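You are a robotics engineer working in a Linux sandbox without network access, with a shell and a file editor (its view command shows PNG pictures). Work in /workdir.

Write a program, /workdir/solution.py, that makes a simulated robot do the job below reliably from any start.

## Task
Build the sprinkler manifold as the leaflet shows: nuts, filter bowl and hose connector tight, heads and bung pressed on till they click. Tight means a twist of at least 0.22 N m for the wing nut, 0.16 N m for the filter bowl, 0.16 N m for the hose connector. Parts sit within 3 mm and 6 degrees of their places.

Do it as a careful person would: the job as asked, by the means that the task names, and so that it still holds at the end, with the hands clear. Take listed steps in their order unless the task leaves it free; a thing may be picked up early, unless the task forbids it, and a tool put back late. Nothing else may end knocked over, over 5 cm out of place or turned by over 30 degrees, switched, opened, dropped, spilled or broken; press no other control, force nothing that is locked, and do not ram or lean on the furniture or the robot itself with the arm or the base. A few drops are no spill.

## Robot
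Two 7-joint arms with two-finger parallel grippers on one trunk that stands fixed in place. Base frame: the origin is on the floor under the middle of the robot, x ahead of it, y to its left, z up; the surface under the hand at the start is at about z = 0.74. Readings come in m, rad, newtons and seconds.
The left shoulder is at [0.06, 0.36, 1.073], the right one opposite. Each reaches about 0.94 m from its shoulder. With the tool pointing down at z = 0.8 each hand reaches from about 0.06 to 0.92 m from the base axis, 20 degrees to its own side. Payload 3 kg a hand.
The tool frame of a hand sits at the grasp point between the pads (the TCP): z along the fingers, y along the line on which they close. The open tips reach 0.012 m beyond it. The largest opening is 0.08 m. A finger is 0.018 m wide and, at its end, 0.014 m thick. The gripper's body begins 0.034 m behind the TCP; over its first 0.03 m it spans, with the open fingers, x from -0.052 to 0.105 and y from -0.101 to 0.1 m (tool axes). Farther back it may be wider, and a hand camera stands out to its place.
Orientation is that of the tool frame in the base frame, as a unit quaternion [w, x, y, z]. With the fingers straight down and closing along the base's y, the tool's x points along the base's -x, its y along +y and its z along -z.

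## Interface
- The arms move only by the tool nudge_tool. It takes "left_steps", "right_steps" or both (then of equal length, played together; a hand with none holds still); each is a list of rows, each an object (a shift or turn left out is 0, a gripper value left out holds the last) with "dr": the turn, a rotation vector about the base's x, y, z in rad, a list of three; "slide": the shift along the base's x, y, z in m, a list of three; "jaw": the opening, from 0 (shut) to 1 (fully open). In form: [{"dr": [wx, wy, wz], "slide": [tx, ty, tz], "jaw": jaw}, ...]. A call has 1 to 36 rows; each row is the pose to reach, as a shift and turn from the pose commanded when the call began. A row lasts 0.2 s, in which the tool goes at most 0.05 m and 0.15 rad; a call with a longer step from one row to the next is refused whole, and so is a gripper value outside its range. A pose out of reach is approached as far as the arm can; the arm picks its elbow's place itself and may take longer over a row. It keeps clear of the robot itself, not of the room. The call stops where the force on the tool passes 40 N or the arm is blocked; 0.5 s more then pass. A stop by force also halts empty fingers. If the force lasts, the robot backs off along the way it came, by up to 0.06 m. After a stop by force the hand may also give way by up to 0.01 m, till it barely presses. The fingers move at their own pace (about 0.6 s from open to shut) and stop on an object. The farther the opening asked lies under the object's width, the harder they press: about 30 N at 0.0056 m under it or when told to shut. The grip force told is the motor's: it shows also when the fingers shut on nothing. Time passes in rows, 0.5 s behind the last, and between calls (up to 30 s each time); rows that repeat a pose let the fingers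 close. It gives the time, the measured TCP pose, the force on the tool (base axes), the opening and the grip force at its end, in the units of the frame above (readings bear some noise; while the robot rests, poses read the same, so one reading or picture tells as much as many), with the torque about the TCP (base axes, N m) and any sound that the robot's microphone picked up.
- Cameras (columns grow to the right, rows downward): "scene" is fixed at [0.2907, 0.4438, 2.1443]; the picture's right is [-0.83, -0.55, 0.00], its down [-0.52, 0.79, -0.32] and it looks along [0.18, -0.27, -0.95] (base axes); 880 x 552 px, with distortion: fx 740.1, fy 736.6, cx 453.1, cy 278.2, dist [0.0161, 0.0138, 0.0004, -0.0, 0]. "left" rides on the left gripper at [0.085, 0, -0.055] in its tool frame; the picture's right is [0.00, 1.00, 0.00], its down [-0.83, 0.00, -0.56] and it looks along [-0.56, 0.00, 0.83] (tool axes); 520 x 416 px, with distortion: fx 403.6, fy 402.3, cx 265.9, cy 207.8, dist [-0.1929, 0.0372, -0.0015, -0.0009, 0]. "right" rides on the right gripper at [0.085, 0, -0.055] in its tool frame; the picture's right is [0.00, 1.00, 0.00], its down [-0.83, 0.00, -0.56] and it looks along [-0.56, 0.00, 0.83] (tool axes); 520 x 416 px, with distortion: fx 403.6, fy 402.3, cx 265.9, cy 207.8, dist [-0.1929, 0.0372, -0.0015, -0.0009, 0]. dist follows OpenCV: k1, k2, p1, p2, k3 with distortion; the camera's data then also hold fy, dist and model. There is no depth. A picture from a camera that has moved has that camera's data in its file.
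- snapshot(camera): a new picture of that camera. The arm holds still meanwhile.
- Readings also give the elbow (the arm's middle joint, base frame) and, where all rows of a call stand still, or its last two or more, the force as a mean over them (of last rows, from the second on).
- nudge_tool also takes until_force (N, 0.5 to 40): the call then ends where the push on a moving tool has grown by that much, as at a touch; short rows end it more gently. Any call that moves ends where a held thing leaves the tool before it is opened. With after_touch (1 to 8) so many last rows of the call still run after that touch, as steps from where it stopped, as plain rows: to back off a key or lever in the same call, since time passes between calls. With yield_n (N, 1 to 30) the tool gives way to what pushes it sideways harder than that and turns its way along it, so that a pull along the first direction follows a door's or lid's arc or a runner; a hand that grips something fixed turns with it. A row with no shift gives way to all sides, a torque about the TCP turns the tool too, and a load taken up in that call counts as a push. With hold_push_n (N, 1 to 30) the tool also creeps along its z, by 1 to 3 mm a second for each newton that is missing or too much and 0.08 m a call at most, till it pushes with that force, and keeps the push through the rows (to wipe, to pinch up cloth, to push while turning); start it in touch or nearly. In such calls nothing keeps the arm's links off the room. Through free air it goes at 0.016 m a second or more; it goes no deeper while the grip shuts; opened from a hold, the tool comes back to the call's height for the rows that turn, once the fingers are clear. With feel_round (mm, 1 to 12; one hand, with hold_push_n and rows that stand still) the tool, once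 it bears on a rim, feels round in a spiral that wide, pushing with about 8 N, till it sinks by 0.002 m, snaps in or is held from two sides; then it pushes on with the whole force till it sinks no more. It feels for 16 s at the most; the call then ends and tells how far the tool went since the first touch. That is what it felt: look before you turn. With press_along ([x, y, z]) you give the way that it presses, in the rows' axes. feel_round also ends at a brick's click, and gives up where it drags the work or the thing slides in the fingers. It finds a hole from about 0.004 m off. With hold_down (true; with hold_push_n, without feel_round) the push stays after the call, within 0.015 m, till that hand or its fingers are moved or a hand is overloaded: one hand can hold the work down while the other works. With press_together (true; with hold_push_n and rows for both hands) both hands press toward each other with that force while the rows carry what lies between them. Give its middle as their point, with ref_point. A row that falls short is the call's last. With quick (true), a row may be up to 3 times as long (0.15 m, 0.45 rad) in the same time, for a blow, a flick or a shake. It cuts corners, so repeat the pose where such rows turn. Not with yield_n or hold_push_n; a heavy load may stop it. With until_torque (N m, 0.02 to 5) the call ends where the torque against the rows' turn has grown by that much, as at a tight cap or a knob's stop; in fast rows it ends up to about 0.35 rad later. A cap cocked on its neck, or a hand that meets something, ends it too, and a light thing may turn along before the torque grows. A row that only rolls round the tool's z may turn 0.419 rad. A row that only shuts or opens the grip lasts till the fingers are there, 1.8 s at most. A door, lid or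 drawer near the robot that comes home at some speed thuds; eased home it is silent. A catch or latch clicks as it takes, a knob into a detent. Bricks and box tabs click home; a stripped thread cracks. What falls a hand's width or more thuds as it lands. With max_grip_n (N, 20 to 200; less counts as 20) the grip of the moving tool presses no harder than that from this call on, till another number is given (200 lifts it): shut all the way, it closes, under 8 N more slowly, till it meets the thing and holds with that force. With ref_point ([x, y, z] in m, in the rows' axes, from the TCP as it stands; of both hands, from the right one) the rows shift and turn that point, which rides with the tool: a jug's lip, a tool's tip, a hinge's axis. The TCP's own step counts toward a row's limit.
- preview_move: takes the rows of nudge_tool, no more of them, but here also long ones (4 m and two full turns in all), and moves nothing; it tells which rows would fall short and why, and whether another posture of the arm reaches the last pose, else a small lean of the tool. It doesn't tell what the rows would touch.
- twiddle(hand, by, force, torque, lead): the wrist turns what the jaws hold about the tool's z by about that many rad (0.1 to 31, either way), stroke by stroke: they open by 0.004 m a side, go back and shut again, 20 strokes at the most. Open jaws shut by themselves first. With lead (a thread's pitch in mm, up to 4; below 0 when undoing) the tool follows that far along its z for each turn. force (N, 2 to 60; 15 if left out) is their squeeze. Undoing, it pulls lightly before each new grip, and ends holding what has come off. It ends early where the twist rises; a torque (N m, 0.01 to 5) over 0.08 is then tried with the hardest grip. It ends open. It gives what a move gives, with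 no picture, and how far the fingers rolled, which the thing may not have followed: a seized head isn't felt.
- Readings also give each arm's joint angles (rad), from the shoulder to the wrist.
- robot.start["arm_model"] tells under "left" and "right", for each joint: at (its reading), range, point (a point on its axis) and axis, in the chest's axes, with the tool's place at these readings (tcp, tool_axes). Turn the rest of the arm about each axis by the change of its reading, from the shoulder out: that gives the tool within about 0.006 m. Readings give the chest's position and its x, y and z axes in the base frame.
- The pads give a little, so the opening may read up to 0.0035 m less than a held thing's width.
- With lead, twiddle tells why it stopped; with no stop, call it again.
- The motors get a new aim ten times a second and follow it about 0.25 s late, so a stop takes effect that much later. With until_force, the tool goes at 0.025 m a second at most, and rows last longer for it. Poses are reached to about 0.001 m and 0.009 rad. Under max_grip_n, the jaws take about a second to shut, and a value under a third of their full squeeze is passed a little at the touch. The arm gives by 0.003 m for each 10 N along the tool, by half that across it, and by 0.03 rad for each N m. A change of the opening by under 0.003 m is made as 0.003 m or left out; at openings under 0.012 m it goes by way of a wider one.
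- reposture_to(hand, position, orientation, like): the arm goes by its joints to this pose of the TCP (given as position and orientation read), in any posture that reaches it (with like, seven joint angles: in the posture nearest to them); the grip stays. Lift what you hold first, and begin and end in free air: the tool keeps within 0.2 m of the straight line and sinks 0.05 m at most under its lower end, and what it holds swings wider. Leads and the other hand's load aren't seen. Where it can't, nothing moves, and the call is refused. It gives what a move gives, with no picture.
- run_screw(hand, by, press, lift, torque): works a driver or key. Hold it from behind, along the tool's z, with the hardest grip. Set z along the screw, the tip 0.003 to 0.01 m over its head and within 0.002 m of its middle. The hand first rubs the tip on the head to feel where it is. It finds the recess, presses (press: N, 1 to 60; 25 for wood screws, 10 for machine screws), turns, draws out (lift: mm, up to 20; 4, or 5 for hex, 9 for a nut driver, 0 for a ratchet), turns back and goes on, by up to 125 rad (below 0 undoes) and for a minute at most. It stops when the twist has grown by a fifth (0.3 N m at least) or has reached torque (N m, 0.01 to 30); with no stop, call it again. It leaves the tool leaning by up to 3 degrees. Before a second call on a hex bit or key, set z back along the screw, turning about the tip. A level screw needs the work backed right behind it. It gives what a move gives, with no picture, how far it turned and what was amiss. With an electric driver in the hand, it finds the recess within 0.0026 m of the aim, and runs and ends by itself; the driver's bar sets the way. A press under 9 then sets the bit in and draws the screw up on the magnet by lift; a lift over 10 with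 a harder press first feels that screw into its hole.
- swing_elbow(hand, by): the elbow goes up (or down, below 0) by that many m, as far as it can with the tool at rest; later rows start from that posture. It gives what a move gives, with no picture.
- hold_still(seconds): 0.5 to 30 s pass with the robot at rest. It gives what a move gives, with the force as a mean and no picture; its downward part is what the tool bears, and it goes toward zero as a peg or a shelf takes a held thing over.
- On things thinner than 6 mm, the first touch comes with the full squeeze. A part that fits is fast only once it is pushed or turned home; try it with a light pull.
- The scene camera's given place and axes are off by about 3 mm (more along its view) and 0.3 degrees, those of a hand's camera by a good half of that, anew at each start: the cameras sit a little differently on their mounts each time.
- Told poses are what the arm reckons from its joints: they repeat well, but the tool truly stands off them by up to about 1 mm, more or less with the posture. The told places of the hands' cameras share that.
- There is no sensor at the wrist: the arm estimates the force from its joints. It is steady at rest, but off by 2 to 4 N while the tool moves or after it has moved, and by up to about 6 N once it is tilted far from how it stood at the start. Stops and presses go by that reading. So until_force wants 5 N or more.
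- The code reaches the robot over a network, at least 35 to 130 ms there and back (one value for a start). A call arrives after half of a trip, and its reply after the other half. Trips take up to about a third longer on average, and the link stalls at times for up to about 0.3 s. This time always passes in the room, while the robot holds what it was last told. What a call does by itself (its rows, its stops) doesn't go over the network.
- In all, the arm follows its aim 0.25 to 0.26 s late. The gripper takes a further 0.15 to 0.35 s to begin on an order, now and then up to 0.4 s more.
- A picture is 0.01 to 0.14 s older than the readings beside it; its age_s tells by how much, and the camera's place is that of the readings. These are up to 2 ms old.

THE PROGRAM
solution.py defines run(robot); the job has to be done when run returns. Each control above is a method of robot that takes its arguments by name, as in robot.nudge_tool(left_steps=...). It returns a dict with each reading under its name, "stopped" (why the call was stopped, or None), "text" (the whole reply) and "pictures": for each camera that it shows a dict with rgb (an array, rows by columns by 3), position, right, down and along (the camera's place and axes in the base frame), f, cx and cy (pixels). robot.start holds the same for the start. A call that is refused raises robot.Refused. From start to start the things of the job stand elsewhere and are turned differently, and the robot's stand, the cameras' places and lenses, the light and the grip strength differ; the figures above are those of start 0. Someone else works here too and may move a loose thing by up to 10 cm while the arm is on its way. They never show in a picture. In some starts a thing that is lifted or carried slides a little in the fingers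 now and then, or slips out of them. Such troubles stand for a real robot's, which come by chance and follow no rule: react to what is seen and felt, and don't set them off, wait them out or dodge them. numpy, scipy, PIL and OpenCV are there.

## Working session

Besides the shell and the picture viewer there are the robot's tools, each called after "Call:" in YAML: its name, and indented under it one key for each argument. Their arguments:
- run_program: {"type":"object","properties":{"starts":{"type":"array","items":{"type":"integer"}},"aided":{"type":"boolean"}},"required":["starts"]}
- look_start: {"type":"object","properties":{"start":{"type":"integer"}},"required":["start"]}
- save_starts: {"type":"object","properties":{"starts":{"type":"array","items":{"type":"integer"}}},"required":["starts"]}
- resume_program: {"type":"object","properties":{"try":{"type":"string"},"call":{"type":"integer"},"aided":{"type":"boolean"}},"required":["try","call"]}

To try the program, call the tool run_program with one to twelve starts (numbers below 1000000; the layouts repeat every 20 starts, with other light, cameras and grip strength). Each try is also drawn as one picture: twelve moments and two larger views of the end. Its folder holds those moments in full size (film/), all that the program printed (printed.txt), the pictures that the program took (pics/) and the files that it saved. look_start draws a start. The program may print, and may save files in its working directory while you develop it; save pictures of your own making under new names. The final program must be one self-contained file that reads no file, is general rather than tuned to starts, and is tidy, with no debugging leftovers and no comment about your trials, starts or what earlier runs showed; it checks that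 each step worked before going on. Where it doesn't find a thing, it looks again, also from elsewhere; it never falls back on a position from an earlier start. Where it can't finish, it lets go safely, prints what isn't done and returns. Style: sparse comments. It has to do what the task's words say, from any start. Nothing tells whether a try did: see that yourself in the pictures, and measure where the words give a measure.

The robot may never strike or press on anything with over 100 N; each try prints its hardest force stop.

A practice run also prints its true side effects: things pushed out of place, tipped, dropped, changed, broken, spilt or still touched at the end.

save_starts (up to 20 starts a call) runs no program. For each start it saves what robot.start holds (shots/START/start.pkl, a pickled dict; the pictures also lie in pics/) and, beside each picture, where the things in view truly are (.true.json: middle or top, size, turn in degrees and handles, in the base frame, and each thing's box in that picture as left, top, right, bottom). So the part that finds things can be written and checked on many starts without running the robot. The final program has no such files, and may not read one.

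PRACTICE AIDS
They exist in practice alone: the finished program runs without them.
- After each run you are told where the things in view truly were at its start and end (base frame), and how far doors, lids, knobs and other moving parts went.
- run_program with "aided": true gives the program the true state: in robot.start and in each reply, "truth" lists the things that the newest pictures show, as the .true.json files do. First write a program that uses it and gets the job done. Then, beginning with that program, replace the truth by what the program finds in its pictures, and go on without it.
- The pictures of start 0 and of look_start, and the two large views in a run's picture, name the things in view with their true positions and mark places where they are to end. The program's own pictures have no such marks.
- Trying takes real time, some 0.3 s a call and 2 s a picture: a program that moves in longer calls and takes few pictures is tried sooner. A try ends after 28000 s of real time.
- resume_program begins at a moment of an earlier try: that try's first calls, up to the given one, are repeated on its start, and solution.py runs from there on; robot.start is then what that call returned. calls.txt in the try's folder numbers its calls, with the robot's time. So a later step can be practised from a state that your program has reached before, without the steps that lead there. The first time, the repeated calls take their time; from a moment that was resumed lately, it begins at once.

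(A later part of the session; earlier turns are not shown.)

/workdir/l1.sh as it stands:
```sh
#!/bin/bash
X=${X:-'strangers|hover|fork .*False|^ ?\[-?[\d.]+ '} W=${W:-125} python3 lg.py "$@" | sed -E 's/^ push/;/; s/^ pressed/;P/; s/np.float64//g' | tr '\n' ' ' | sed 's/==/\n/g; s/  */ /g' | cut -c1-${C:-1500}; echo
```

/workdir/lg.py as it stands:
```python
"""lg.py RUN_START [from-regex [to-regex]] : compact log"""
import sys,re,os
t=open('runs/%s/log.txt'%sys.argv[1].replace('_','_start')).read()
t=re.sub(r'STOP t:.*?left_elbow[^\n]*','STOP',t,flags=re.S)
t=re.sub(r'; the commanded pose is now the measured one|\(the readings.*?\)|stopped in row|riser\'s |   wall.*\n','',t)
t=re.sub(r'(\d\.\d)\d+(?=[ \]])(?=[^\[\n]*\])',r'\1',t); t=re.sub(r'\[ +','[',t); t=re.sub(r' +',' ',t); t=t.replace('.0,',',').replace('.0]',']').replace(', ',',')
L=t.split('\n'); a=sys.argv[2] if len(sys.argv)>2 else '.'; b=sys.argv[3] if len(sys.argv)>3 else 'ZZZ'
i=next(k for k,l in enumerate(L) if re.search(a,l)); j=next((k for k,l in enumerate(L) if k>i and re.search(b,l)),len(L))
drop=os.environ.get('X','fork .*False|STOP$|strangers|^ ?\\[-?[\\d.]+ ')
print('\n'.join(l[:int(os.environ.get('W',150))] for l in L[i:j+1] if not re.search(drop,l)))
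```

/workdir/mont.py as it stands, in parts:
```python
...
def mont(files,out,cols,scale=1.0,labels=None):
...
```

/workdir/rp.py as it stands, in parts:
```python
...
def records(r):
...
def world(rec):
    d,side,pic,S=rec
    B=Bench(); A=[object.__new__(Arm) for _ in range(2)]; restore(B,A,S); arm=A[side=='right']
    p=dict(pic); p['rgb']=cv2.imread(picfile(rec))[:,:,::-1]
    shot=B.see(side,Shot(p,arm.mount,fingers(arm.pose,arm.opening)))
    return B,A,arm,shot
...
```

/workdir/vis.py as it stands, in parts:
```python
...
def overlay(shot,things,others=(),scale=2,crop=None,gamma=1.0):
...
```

```bash
cd /workdir && C=3000 X='strangers|hover|survey|offset|push 13' ./l1.sh 041_109 '== red head' | sed -E 's/\[0\.[0-9] 0\.[0-9] ?\]//g'
```

```text
 red head call 720 t 1593.5 cpu 77 [722][724] inspect red head [(0.84,180,0,[494,69,1])] move red head right 45/30 150/-60 3.77 False 90 [730] picked 0.56 24.6 [0.0 0.0 0.2] set down True 0.94 [738][740] inspect red head [(0.64,75,-31,[-66,-175,12])] move red head left -30/-30 -90/45 5.49 True 0 [747] picked 0.43 24.6 [-0.1 -0.0 -0.5] [749] hold 0.51 [0.2 -0.0 0.1] 0.57 [4.1 -0.1 -2.4] 4.51  riser 0.76 [0.2 1.9 57.2] ; 7 -1.7/9  [755] hold 0.54 [0.3 -0.0 -0.3] 0.62 [2.4 -0.0 -2.7] 10.13  riser 0.76 [0.2 2.1 57.2] ; 7 -1.6/9 [-0.3 -0.3] [761] hold 0.61 [0.2 -0.1 -0] 0.64 [3.6 -0.1 -2] 0.94  riser 0.72 [0.3 2.0 57.2] ; 7 -1.1/9 [-0.2 -0.4] [767] hold 0.62 [0.2 -0.0 0] 0.57 [3.4 -0.0 -1.8] 0.45  riser 0.78 [0.1 2.5 57.2] ; 7 -0.9/9  [773] hold 0.59 [-0.2 0.0 -0.1] 0.57 [3.0 0.0 -2.4 ] 0.3  riser 0.74 [0.0 2.2 57.2] ; 7 -1.3/9  [779] hold 0.64 [0.1 -0.1 0] 0.57 [3.3 -0.1 -1.9] 0.31  track 0.66 [-2.4 0.3 -0] -0.48 riser 0.62 [1.5 1.7 57.2] ; 7 -1.2/9 [-0.0 0.1] [785] hold 0.62 [-0.1 0.0 -0.2 ] 0.58 [2.9 0.0 -2.2] 0.37  track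 0.53 [2.5 -0.1 0.1 ] 0.54 riser 0.74 [-0.0 2.0 57.2] ; 7 -1.5/9  [791] hold 0.65 [0.2 0.0 0] 0.57 [3.3 0.0 -1.7] 0.14  riser 0.73 [-0.2 1.9 57.2] ; 7 -1.1/9  [797] hold 0.63 [-0.1 -0.1 -0.1] 0.59 [2.8 -0.1 -2.1] 0.12  riser 0.76 [-0.4 2.2 57.2] ; 7 -1.0/9  [803] hold 0.55 [1.1 0.3 -1] 0.58 [3.2 0.3 -1.5] 0.09  riser 0.73 [0.5 2.2 57.2] [805] hold 0.61 [0.7 0.0 -0.5] 0.64 [1.0 0.0 -0.8] 6.48  riser 0.66 [1.0 2.0 57.2] ; 7 0.2/9  [811] hold 0.61 [0.5 -0.1 -0.7] 0.72 [0.2 -0.1 -0.6] 5.17  track 0.66 [-2.3 1.2 -0] 0.99 riser 0.5 [2.5 1.8 57.2] [813] hold 0.72 [0.3 0.0 -0.4] 0.73 [-0.0 0.0 -0] 2.38  track 0.58 [1.1 -0.0 0.1] 0.44 riser 0.48 [2.0 1.8 57.2] ; 7 2.0/9  heard snap 1754.2 ; 20 10.1/9  [821]!! the pipe is not where it was call 821 untwist left [-0.1 0.9 0.7 1.3 0.6 0.8 -1.7] [834][835] track 0.6 [2.2 -0.5 0] -0.15 seen 0.24 0.6 [0.0 -0.0 6.6] 2.27 t 1789.0 !! the red head is not in its place call 835 !! the red head was not found call 875 !! the red head was not found call 906 !! the red head was not found call 937 !! the red head was not found call 968 !!FAILED red head wall 72.3 END 969 2156.3 
```

```bash
cd /workdir && cat > ov.py <<'EOF'
"""ov.py cols scale RUN_START:calls ... : overlays of the believed state (env T=thing name, K=crop)"""
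from rp import *
ims=[];lab=[]
for a in sys.argv[3:]:
    r,c=a.split(':'); R=records(r.replace('_','_start'))
    for k in c.split(','):
        B,A,arm,shot=world(R[int(k)])
        things=[t for t in B.things(*arm.load) if t.name!='leaflet']+arm.load
        things.sort(key=lambda t:t.name!=os.environ.get('T'))
        K=int(os.environ.get('K',0))
        ims.append(overlay(shot,things,scale=round(200/K) if K else 2,crop=K or None,gamma=0.75)); lab.append(r[4:]+':'+k)
mont(ims,'v/a.png',int(sys.argv[1]),float(sys.argv[2]),lab)
EOF
./py ov.py 3 0.5 041_109:747,749,755,811,821,835
```

```text
(no output)
```

View /workdir/v/a.png

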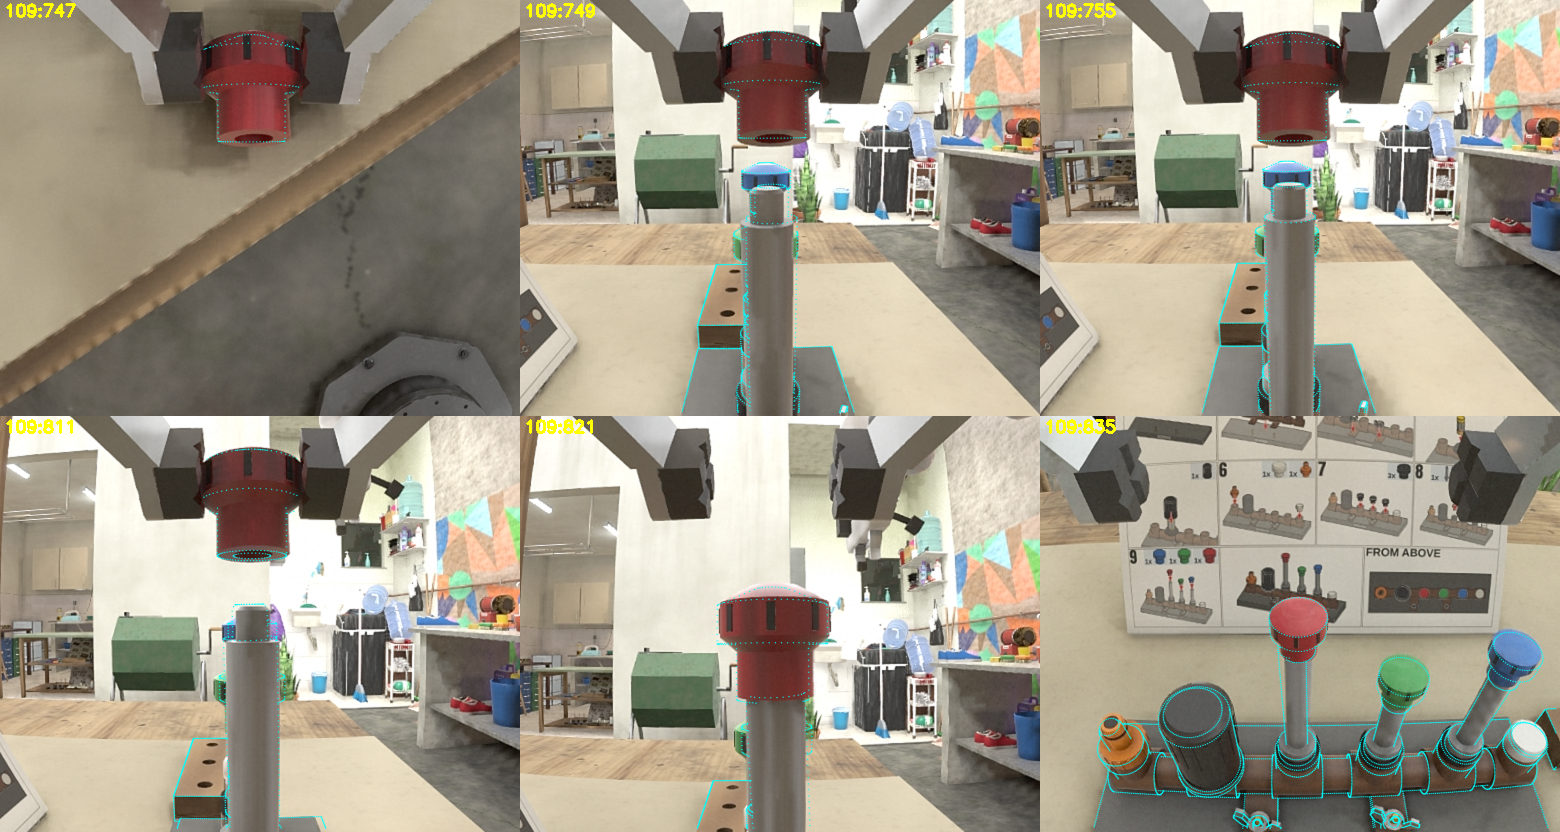

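```bash
cd /workdir; wc -l src/*; cat src/i_job.py
```

```text
   141 src/a_base.py
   214 src/b_shapes.py
   194 src/c_sight.py
   174 src/d_find.py
   159 src/e_bench.py
    59 src/f_room.py
   151 src/g_arm.py
   291 src/h_plan.py
   565 src/i_job.py
    83 src/z_dev.py
  2031 total
# ---------------------------------------------------------------- the job

class Job:
    def __init__(self, robot):
        self.robot, self.bench = robot, Bench()
        self.arms = [Arm(robot, side) for side in ("left", "right")]
        self.stale = self.troubled = False

    def planner(self, part, *absent):
        return Planner(self.bench, self.arms, part, absent)

    # ---- moving and looking

    def travel(self, arm, goal, opening=None):
        for other in self.arms:
            if other is not arm:
                self.park(other)
        self.cross(arm, goal, opening)

    def cross(self, arm, goal, opening=None):
        if arm.contorted:
            self.untwist(arm)
        self.follow(arm, goal, opening)

    def follow(self, arm, goal, opening=None):
        things = self.bench.obstacles(*arm.load)
        stations = route(arm, goal, things, arm.opening if opening is None else opening)
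        if opening is not None and stations[0][2] > arm.at[2] + 0.005 and arm.at[2] < MAT_Z + 0.2:
            arm.move(stations[0])
        arm.move(*stations, jaw=opening, step=0.03 if arm.part else 0.045)

    def untwist(self, arm):
        """Takes an arm up into free air and brings its elbow back on top."""
        aloft = stance([0.62, 0.3 * arm.sign, 1.12], 0)
        note("  untwist", arm.side, arm.joints)  #DEV
        try:
            self.follow(arm, aloft)
        except Trouble:
            if arm.stopped != FELL_SHORT or arm.at[2] < aloft[2] - 0.08:
                raise
        arm.reposture(aloft)

    def park(self, arm):
        if not arm.parked:
            self.cross(arm, stance([0.6, 0.6 * arm.sign, 1.1], 0))
            arm.parked = True

    def look(self, arm):
        picture = self.robot.snapshot(camera=arm.side)["pictures"][arm.side]
        shot = Shot(picture, arm.mount, fingers(arm.pose, arm.opening))
        self.keep(arm, picture)  #DEV
        return self.bench.see(arm.side, shot)

    def look_down(self, arm, point, distance, yaw):
        for pitch in (-10, 0, 10, 20, 30):
            s = stance(point, yaw, pitch)
            s[:3] -= tool_axes(s) @ (CAMERA_AT + distance * CAMERA_ALONG)
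            if arm.postures(s[None])[0][0] < 1:
                break
        if self.bench.slab.pose:
            self.travel(arm, s, 0.08)
        else:
            arm.move(s)
        return self.look(arm)

    def look_at(self, thing, yaws, **options):
        view = viewpoint(self.arms, thing, self.bench.obstacles(thing), yaws, **options)
        if not view:
            raise Trouble(f"no view of the {thing.name}")
        self.travel(*view, 0.08)
        return self.look(view[0])

    def overview(self, arm, places=((0.17, -0.04), (0.4, -0.03))):
        frame = self.bench.frame
        return [self.look_down(arm, frame([-arm.sign * u, v, 0]), 0.44, frame.yaw + 90) for u, v in places]

    def begin(self):
        bench = self.bench
        bench.slab.pose = bench.pipe.pose = None
        for distance, spread in ((0.55, 0.2), (0.62, 0.12), (0.5, 0.3)):
            shots = [self.look_down(arm, [0.68, spread * arm.sign, MAT_Z], distance, -12 * arm.sign) for arm in self.arms]
            bench.find([bench.slab], shots)
            if bench.slab.pose:
                bench.frame = bench.slab.pose
                bench.find([bench.pipe], [bench.see(arm.side, shot) for arm, shot in zip(self.arms, shots)])
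                if bench.pipe.pose:
                    break
        else:
            raise Trouble("the slab and the pipe were not found")
        shots = []
        for arm in self.arms[::-1]:
            self.calibrate(arm)
            shots += self.overview(arm)
        self.survey(shots)

    def calibrate(self, arm):
        bench = self.bench
        middle = bench.frame([-0.03 * arm.sign, -0.14, 0.175])
        middle[:2] -= unit(middle - arm.shoulder)[:2] * max(0, norm((middle - arm.shoulder)[:2]) - 0.76)
        for _ in range(3):
            shots = []
            for yaw in (-70, 70, 0):
                self.travel(arm, stance(middle, yaw * arm.sign))
                shots.append(self.look(arm))
            for thing in (bench.slab, bench.pipe):
                thing.pose = refit(thing, shots, bench.things(thing), 4, 1.5, (14, 6, 3))[0].pose
            mount, score = calibrate(shots, [bench.pipe, bench.slab], [], Pose())
            note(" calib", arm.side, mount.p * 1000, score)  #DEV
            if score > 0.52:
                arm.mount, bench.frame = mount, bench.slab.pose
                return
            bench.pipe.pose = None
            self.search([bench.pipe])
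        raise Trouble(f"the {arm.side} camera could not be checked")

    def survey(self, shots=None):
        """Looks the whole mat over and finds anew what is not where it was."""
        bench = self.bench
        shots = shots or [shot for arm in sorted(self.arms, key=lambda arm: arm.parked) for shot in self.overview(arm)]
        bench.shift(bench.lead.pose, bench.refind(bench.lead, shots))
        if bench.block.pose:
            bench.block.pose = bench.refind(bench.block, shots)
        bench.find([bench.block], shots)
        for part in bench.astray(shots):
            part.pose = None
        bench.find(bench.loose(), shots)
        self.stale = False
        note(" survey: missing", [p.name for p in bench.loose() if not p.pose], "weak", [(p.name, round(float(p.score), 2)) for p in bench.loose() if p.pose and getattr(p, "score", 1) < 0.62])  #DEV

    def search(self, wanted):
        for places in (((0.17, -0.04), (0.4, -0.03)), ((0.02, -0.1), (0.25, -0.15)), ((0.05, 0.05), (0.3, 0.12), (0.52, 0))):
            shots = [shot for arm in sorted(self.arms, key=lambda arm: arm.parked) for shot in self.overview(arm, places)]
            self.survey(shots)
            if all(thing.pose for thing in wanted):
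                return
        raise Trouble(f"the {wanted[0].name} was not found")

    def inspect(self, part):
        """Makes sure from close by where a loose part is and how it lies."""
        bench, ahead = self.bench, self.bench.frame.yaw + 90
        if not part.pose:
            self.search([part])
        options = dict(distances=(0.3, 0.36, 0.42)) if part.shape.radius > 0.05 else {}
        shots = [self.look_at(part, ahead + side * np.array([35, 15, 60, 85]), **options) for side in (1, -1)]
        guesses = bench.guesses(part, shots, part.centre)
        if part.shape is NUT and not any(score > 0.52 for score, _ in guesses):
            guesses = bench.guesses(part, shots, part.centre, "dim")
        note(" inspect", part.name, [(round(float(s), 2), round(g.pose.tilt), round(g.pose.yaw), (bench.frame.inverse()(g.centre) * 1000).round().tolist()) for s, g in guesses[:2]])  #DEV
        guesses = [guess for score, guess in guesses if score > max(0.52, guesses[0][0] - 0.1)]
        if not guesses:
            part.pose = None
            raise Trouble(f"the {part.name} is not where it was")
        part.pose = min(guesses, key=lambda guess: norm(guess.centre - part.centre)).pose
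        if bench.astray(shots) or bench.strangers(shots, part.centre):
            self.survey()
            if not part.pose:
                raise Trouble(f"the {part.name} was moved")

    def track(self, arm, shots):
        """Follows the slab, and the pipe on it, which may have shifted a little."""
        bench, lead = self.bench, self.bench.lead
        others = bench.things(lead, *arm.load) + arm.load
        flat = lead.at(Pose([*lead.pose.p[:2], MAT_Z + SLAB_TOP * MM * (lead is bench.pipe)], lead.pose.R))
        for slide, reach in ((1.5, (10, 4, 3)), (6, (40, 12, 4, 3))):
            twists = np.vstack([freedom((slide, slide, 0), (0, 0, slide / 3)), freedom((0, 0, 0.5 * (lead is bench.pipe)))])
            pose, score = fit(flat, shots, twists, others, reach)
            if score > 0.4:
                break
        if score < 0.35:
            self.stale = True
            raise Trouble(f"the {lead.name} is not where it was")
        if norm(pose.p - lead.pose.p) > MM or score < 0.5: note("  track", score, (pose.p - lead.pose.p) * 1000, pose.yaw - lead.pose.yaw)  #DEV
        bench.shift(lead.pose, pose)

    # ---- picking and placing

    def pick(self, part, move):
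        grasp, arm, bench = move.grasp, move.grasp.arm, self.bench
        note(" move", part.name, arm.side, *["%d/%d" % (s[3], round(s[4:] @ level(s[3])[:2])) for s in (grasp.stance, move.place)], move.merit, move.final, round(move.landing.tilt))  #DEV
        self.travel(arm, moved(grasp.stance, (0.04 + part.shape.height * (part.pose.tilt < 1) - grasp.point[2] * (part.pose.tilt < 1)) * UP), grasp.width + 9 * MM)
        shot = self.look(arm)
        others = bench.things(part)
        seen, score = refit(part, [shot], others, 1, 2, (12, 4, 3), 0.6)
        note("  hover", score, shot.shows(seen, others), (seen.centre - part.centre) * 1000)  #DEV
        if score < (0.3 if shot.shows(seen, others)[0] > 0.15 else 0.6) or norm(seen.centre - part.centre) > 0.006:
            raise Trouble(f"the {part.name} is not where it was")
        s = moved(grasp.stance, seen.pose(grasp.point) - part.pose(grasp.point))
        s = reaching(seen.pose(grasp.point), tool_pose(s).inverse()(seen.pose(grasp.point)),
                     s[3] + wrap(seen.pose.yaw - part.pose.yaw), s[4:] @ level(s[3])[:2])
        part.pose = seen.pose
        arm.move(np.r_[s[:2], arm.at[2], s[3:]])
        if arm.move(s, step=0.005, until_force=11) and arm.at[2] > s[2] + 0.002:
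            raise Trouble(f"the hand met something over the {part.name}")
        if part.toppled:
            arm.rise(-0.006, step=0.001, until_force=6)
        arm.touching = True
        soft = part.shape is GROMMET
        arm.jaws(0, max_grip_n=21 if soft or part.shape is SCREEN else 45)
        if not -0.0045 - 0.012 * soft < arm.opening - grasp.width < 0.003:
            raise Trouble(f"the {part.name} is not in the grip ({arm.opening / MM:.1f} mm)")
        hold = arm.pose.inverse() * part.pose
        hold = hold.shifted([0, -hold(grasp.point)[1], 0])
        grasp.shape = part.shape.squeezed(hold.R[1], arm.opening / grasp.width) if soft else part.shape
        held, grasp.score = refit(part.at(arm.pose * hold, grasp.shape), [self.look(arm)], others, 0.5, 0.3, (6, 3, 3), 0.3)
        part.pose = held.pose
        arm.part, arm.hold, arm.grasp, arm.touching = part, arm.pose.inverse() * part.pose, grasp, False
        note("  picked", grasp.score, arm.opening * 1000, (arm.hold.p - grasp.hold.p) * 1000)  #DEV

    def check_hold(self, arm, shot, pushed=False):
        """Sees whether the held part has slid or swung in the fingers."""
        part, = arm.load
        others = self.bench.things(part)
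        swing = hinged(freedom(spin=(0.2, 3 if pushed else 0.4, 0.2), axes=arm.pose.R), part, arm.grasp.point)
        firm = np.vstack([freedom((0.4, 0.4, 0.3), axes=arm.pose.R), swing])
        loose = np.vstack([freedom((3, 0, 3), (0, 5, 0), arm.pose.R), freedom((0, 0.4, 0), axes=arm.pose.R)])
        steady = fit(part, [shot], firm, others, (3, 3, 3))
        slid = fit(part, [shot], loose, others, (20, 8, 3, 3))
        pose, score = slid if steady[1] < min(slid[1] - 0.08, arm.grasp.score - 0.1) else steady
        arm.grasp.score = max(arm.grasp.score, score)
        note("  hold", steady[1], (steady[0].p - part.pose.p) @ arm.pose.R * 1000, slid[1], (slid[0].p - part.pose.p) @ arm.pose.R * 1000, np.degrees(rotvec(slid[0].R @ part.pose.R.T) @ arm.pose.R)[1], shot.shows(part.at(pose), others))  #DEV
        if score < 0.35 or shot.shows(part.at(pose), others)[0] < 0.12:
            raise Trouble(f"the {part.name} does not sit right in the hand")
        arm.hold = arm.pose.inverse() * pose

    def set_down(self, arm, place):
        part = arm.part
        self.travel(arm, moved(place, 0.014 * UP))
        touched = arm.move(moved(place, -0.008 * UP), step=0.0015, until_force=6)
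        pose = arm.pose * arm.hold
        note("  set down", touched, (part.at(pose).bottom - MAT_Z) * 1000)  #DEV
        arm.let_go(arm.grasp.width + 7 * MM)
        part.pose = settled(part.at(pose)).pose
        arm.rise(0.04)

    def over_seat(self, arm, height):
        """The stance that holds the part upright, its foot at a height over its seat."""
        goal, held = self.bench.goal(arm.part), arm.pose * arm.hold
        right = np.cross(held.axis, UP) if held.tilt > 1.5 else np.zeros(3)
        if arm.part.shape is PIPE:
            right = right + np.radians(wrap(goal.yaw - held.yaw)) * UP
        R = turn(right) @ (arm.pose.R if right.any() else tool_axes(arm.at))
        point = [0, LUG_Y * MM, 0] if arm.part.shape is PIPE else np.zeros(3)
        return stance_of(Pose(goal(point) + height * UP - R @ arm.hold(point), R), arm.at[3])

    def sight(self, part, shot, load):
        """Looks closely at the stud or the riser that a part goes onto."""
        bench = self.bench
        if part.shape is NUT:
            off, score = bench.stud(part, shot, load)
            note("  stud", score, off * 1000)  #DEV
            bench.slab.pose = bench.slab.pose.shifted(off * (score > 0.4))
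        elif part.shape is HEAD:
            riser = bench.under(part)
            pose, score = fit(riser, [shot], leaning(riser), bench.things(riser, part) + load, (12, 4, 3))
            note("  riser", score, pose.axis * 57.3)  #DEV
            riser.pose = pose if score > 0.3 else riser.pose

    def aim(self, arm, height, pushed):
        """Looks from a little higher up and returns the stance that holds the part at a height over its seat."""
        for _ in range(4):
            shot = self.look(arm)
            self.check_hold(arm, shot, pushed)
            self.track(arm, [shot])
            self.sight(arm.part, shot, arm.load)
            s = self.over_seat(arm, height)
            if norm((s - arm.at)[:2]) < 0.004 and norm((s - arm.at)[3:]) < 3:
                return s
            arm.move(moved(s, 0.008 * UP), step=0.004)
        raise Trouble(f"the {arm.part.name} does not line up")

    def push_in(self, arm, start):
        """Lowers the held part, pushing harder as long as it goes on in; returns whether it went in."""
        part = arm.part
        rim = part.rim - part.seat[2]
        stages = [(7, -2)] + [stage for stage in PUSHES if stage[0] <= part.push]
        for force, least in stages:
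            arm.move(moved(start, -(rim + 0.01 + force * GIVE) * UP), step=0.001, until_force=force)
            sunk = self.bench.goal(part).p[2] + rim - (arm.pose * arm.hold).p[2]
            note("  push", force, "%.1f/%.0f" % (sunk * 1000, rim * 1000), (arm.pose.p - start[:3])[:2] * 1000)  #DEV
            if arm.snapped or sunk < least * MM or (sunk > rim - 0.5 * MM and not part.clicks):
                break
        return sunk > (4 if len(stages) > 1 or part.shape is NUT else 2.5) * MM or part.shape is BOWL

    def insert(self, arm, place):
        part = arm.part
        rim = part.rim - part.seat[2]
        self.travel(arm, moved(place, (rim + 0.012) * UP))
        for offset in SEARCH:
            start = self.aim(arm, rim + 0.004, any(offset))
            start = moved(start, about_z(start[3]) @ np.r_[offset, 0] * MM)
            if any(offset): note("  offset", offset)  #DEV
            arm.move(moved(start, 0.008 * UP), start, step=0.004)
            arm.touching, arm.at[:2] = True, arm.pose.p[:2]
            arm.move(start)
            if self.push_in(arm, start):
                break
            arm.move(moved(start, 0.008 * UP), step=0.004)
            arm.touching = False
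        else:
            raise Trouble(f"the {part.name} does not go in")
        part.pose, part.mounted, part.clicked = arm.pose * arm.hold, True, arm.snapped
        arm.let_go(arm.grasp.width + 6 * MM)
        arm.rise(0.035)
        return arm

    def choose(self, part):
        """Among parts that are alike, gives this one the place of the handiest."""
        kin = [other for other in self.bench.loose() if other.pose and other.shape is part.shape and other.colour == part.colour]
        if len(kin) > 1:
            moves = [self.planner(other).next_move(other.pose, False) for other in kin]
            kin = [kin[np.argmax([move.merit if move else -np.inf for move in moves])]]
        for other in kin:
            part.pose, other.pose = other.pose, part.pose

    def bring(self, part):
        """Takes a part to its seat, setting it down on the way where it has to be turned or handed over."""
        self.choose(part)
        for _ in range(8):
            self.inspect(part)
            plan = partial(Planner.next_move, pose=part.pose)
            move = plan(self.planner(part))
            if not move and not self.make_room(part, plan):
                raise Trouble(f"there is no room to handle the {part.name}")
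            if move:
                self.pick(part, move)
                if move.final:
                    return self.insert(move.grasp.arm, move.place)
                self.set_down(move.grasp.arm, move.place)
        raise Trouble(f"the {part.name} could not be brought to its place")

    def make_room(self, part, plan, *absent):
        """Moves aside a loose part that stands in the way of a plan, if there is one."""
        places = np.array([part.centre, self.bench.goal(part).p])
        others = [other for other in self.bench.loose() if other.pose and other is not part]
        others.sort(key=lambda other: norm(other.centre - places).min() + 0.05 * (other.pose.tilt > 1))

        def helpful(other, group):
            for move in islice(self.planner(other).clearings(places), 6):
                if plan(Planner(self.bench, self.arms, part, (*group, *absent), [settled(other.at(move.landing))])):
                    return move

        enough = []
        for group in (group for count in (1, 2, 3) for group in combinations(others[:5], count)):
            if not any(fewer < set(group) for fewer in enough) and plan(self.planner(part, *group, *absent)):
                enough.append(set(group))
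                for other in (other for other in group if helpful(other, group)):
                    self.inspect(other)
                    move = helpful(other, group)
                    if move:
                        self.pick(other, move)
                        self.set_down(move.grasp.arm, move.place)
                        return True
        return False

    def with_room(self, part, plan, *absent):
        for _ in range(4):
            found = plan(self.planner(part, *absent))
            if found:
                return found
            if not self.make_room(part, plan, *absent):
                break
        raise Trouble(f"there is no room to fasten the {part.name}")

    # ---- fastening

    def height_of(self, part, arm):
        """Looks how far a mounted part stands over its seat."""
        bench = self.bench
        shot = self.look(arm)
        if part is not bench.pipe:
            self.track(arm, [shot])
        goal, others = bench.goal(part), bench.things(part)
        yaws = part.pose.yaw + np.arange(0, 180, 20) if part.shape is NUT else [goal.yaw]
        play, spin = (1, 0.5) if part.shape is PIPE else (0.3, 6 * (part.shape is NUT))
        twists = np.vstack([freedom((0, 0, 2), (0, 0, spin)), leaning(part.at(goal)), freedom((play, play, 0))])
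        fits = [fit(part.at(Pose(goal.p + lift * MM * UP, about_z(yaw))), [shot], twists, others, (9, 3, 3))
                for lift in (0, 3, 6, 10) for yaw in yaws]
        pose, score = max(fits, key=lambda pair: pair[1])
        colour = shot.shows(part.at(pose), others)[0]
        note("  seen", score, colour, (pose.p - goal.p) * 1000, pose.yaw, "t", arm.reply["t"])  #DEV
        if score < 0.4 or colour < 0.15 or (part is bench.pipe and not bench.on_studs(shot)):
            part.pose, part.mounted, self.stale = None, False, True
            raise Trouble(f"the {part.name} is not in its place")
        above = pose.p[2] - goal.p[2]
        part.pose = pose.shifted(-above * UP * (above < 1.8 * MM))
        return above

    def press(self, part):
        """Presses a part home with the finger tips, no harder than it takes."""
        arm, s = self.with_room(part, Planner.pressing)
        off = part.pose([0, 0, part.shape.height]) - self.bench.goal(part)([0, 0, part.shape.height])
        s[:2] += off[:2]
        self.travel(arm, moved(s, (max(0, off[2]) + 0.004) * UP), 0)
        arm.touching = True
        for force, _ in PUSHES[part.clicks:]:
            arm.move(moved(s, -(0.004 + force * GIVE) * UP), step=0.001, until_force=force)
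            note("  pressed", force, (arm.pose.p[2] - s[2]) * 1000)  #DEV
            if arm.snapped or (arm.pose.p[2] < s[2] + 0.7 * MM and not part.clicks):
                break
        part.clicked |= arm.snapped
        arm.touching = False
        arm.rise(0.035)
        arm.jaws(0.04)
        return arm

    def screw(self, part):
        arm, stances, first, last, width = self.with_room(part, Planner.gripping_stroke)
        opening = width + 7 * MM
        note(" screw", arm.side, stances.keywords, first, last)  #DEV
        self.travel(arm, moved(stances(first), 0.04 * UP), opening)
        self.track(arm, [self.look(arm)])
        shift = self.bench.goal(part).p - tool_pose(stances(first))(stances.args[1])
        shift[2] = 0
        if arm.move(moved(stances(first), shift), step=0.005, until_force=11):
            raise Trouble(f"the hand met something at the {part.name}")
        turned = stops = 0
        while stops < 2 and turned < 6 * 360:
            arm.touching = True
            arm.jaws(0, max_grip_n=32)
            if abs(arm.opening - width) > 0.004:
                raise Trouble(f"the {part.name} is not in the grip")
            yaws = np.linspace(first, last, int((first - last) / (3 if stops else 6)) + 2)[1:]
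            stopped = arm.move(*moved(stances(yaws), shift), until_torque=0.4)
            stops = stops + 1 if stopped and (not stops or first - arm.at[3] < 35) else int(stopped)
            turned += first - arm.at[3]
            if stopped or turned > 700: note("  turned", turned, stopped, arm.torque[2], arm.force, arm.opening * 1000)  #DEV
            arm.let_go(opening)
            if stops < 2:
                arm.move(*moved(stances(np.linspace(arm.at[3], first, int((first - arm.at[3]) / 7) + 2)), shift))
        arm.rise(0.04)
        if stops < 2:
            raise Trouble(f"the {part.name} does not come tight")
        return arm

    def spin(self, part):
        """Runs a wing nut down between the finger tips, half a turn at a time."""
        arm, stances, first, last = self.with_room(part, Planner.fork_stroke, self.bench.slab, self.bench.pipe)
        note(" spin", arm.side, stances.keywords, first, last)  #DEV
        middle = (first + last) / 2
        self.travel(arm, moved(stances(middle), 0.035 * UP), 0.04)
        above = self.height_of(part, arm)
        shift = self.bench.goal(part).p - tool_pose(stances(middle))([0, 0, 10 * MM])
        shift[2] = 0
        arm.jaws(FORK_GAP)
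        wings, stops, tight_at = part.pose.yaw + 90, 0, None
        for _ in range(30):
            yaw = first - (first - wings) % 180
            yaw += 180 * (yaw < last + 40)
            s = moved(stances(yaw), shift)
            arm.move(moved(np.r_[s[:3], arm.at[3], s[4:]], (above + 0.013) * UP))
            arm.roll(yaw)
            arm.move(moved(s, (above + 0.002) * UP), step=0.004, until_force=7) or arm.move(moved(s, -0.004 * UP), step=0.001, until_force=6)
            touch = arm.pose.p[2] - s[2]
            if touch > above + 0.004:
                arm.rise(0.025)
                arm.jaws(0.04)
                raise Trouble(f"the fingers did not find the {part.name}'s wings")
            arm.touching, above = True, touch
            s[2] += touch + 0.3 * MM
            while stops < 2 and arm.at[3] > last + 1:
                stopped = arm.move(np.r_[s[:3], last, s[4:]], angle=3 if stops else 7.4, until_torque=0.4)
                note("  fork", yaw, touch * 1000, arm.at[3], stopped, arm.torque @ arm.pose.axis, arm.force)  #DEV
                stops = stops + 1 if stopped and (not stops or abs(wrap(arm.at[3] - tight_at, 180)) < 20) else int(stopped)
                tight_at = arm.at[3]
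                arm.move(np.r_[s[:3], arm.at[3] + (24 if stopped else 17), s[4:]])
                if not stopped:
                    break
            wings = arm.at[3]
            arm.touching = False
            if stops == 2:
                arm.rise(0.035)
                arm.jaws(0.04)
                return arm
        arm.rise(0.035)
        raise Trouble(f"the {part.name} does not come tight")

    def fasten(self, part, arm):
        if part.shape is NUT:
            arm = self.spin(part)
        elif part.shape in (BOWL, CONNECTOR):
            self.height_of(part, arm)
            arm = self.screw(part)
        elif part.push:
            for _ in range(2):
                if self.height_of(part, arm) < 1.3 * MM and part.clicked >= part.clicks:
                    return
                arm = self.press(part)
        if self.height_of(part, arm) > 1.8 * MM:
            raise Trouble(f"the {part.name} is not right down")

    # ---- mishaps

    def put_aside(self, arm):
        arm.touching = False
        arm.rise(0.03)
        grasp, planner = replace(arm.grasp, hold=arm.hold), self.planner(arm.part)
        for spot in planner.spots(arm.pose.p):
            move = planner.setting_down([grasp], spot, 0) or planner.setting_down([grasp], spot, arm.part.pose.tilt)
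            if move:
                return self.set_down(arm, move.place)
        return self.set_down(arm, arm.grasp.stance)

    def recover(self):
        """Frees the hands; a part that has slipped out over its seat may have fallen into it."""
        for arm in self.arms:
            part = arm.part
            if part and SLIPPED not in arm.stopped and arm.opening > 0.008:
                self.put_aside(arm)
            elif part:
                goal = self.bench.goal(part)
                part.mounted = bool(norm(((arm.pose * arm.hold).p - goal.p)[:2]) < 0.008)
                part.pose, self.stale = goal if part.mounted else None, not part.mounted
            if arm.part or arm.touching:
                arm.let_go(max(arm.opening, arm.grasp.width if arm.part else 0) + 0.008)
            if arm.at[2] < MAT_Z + 0.22 and arm.stopped != FELL_SHORT:
                arm.rise(0.03)

    def attempt(self, step, tries):
        """Repeats a step till it works, with the hands freed in between."""
        for _ in range(tries):
            try:
                if self.troubled:
                    self.troubled = False
                    self.recover()
                step()
                return True
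            except (Trouble, self.robot.Refused) as trouble:
                print(trouble)
                note("!!", trouble, "call", self.robot.n)  #DEV
                self.troubled = True
        return False

    def mount(self, part):
        if self.stale:
            self.survey()
        if part.mounted:
            self.look_at(part, self.bench.frame.yaw + 90 + np.array([0, 30, -30, 60, -60]))
            arm = next(arm for arm in self.arms if not arm.parked)
        else:
            arm = self.bring(part)
        self.fasten(part, arm)
        part.done = True

    def build(self):
        if self.bench.slab.pose or self.attempt(self.begin, 2):  #DEVLINE if self.attempt(self.begin, 2):
            for part in self.bench.parts:
                if part.done: continue  #DEV
                self.checkpoint(part)  #DEV
                if not self.attempt(partial(self.mount, part), 8):
                    break
        for arm in self.arms:
            self.attempt(partial(self.park, arm), 3)


def run(robot):
    job = Job(robot)
    job = dev_hook(job)  #DEV
    job.build()
    note("END", job.robot.n, max(a.reply["t"] for a in job.arms))  #DEV
    undone = [part.name for part in job.bench.parts if not part.done]
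    if undone:
        print("Not done:", ", ".join(undone))
    for part in job.bench.parts:
        if part.done and part.clicks and not part.clicked:
            print(f"The {part.name} is pressed down, but no click was heard.")
```

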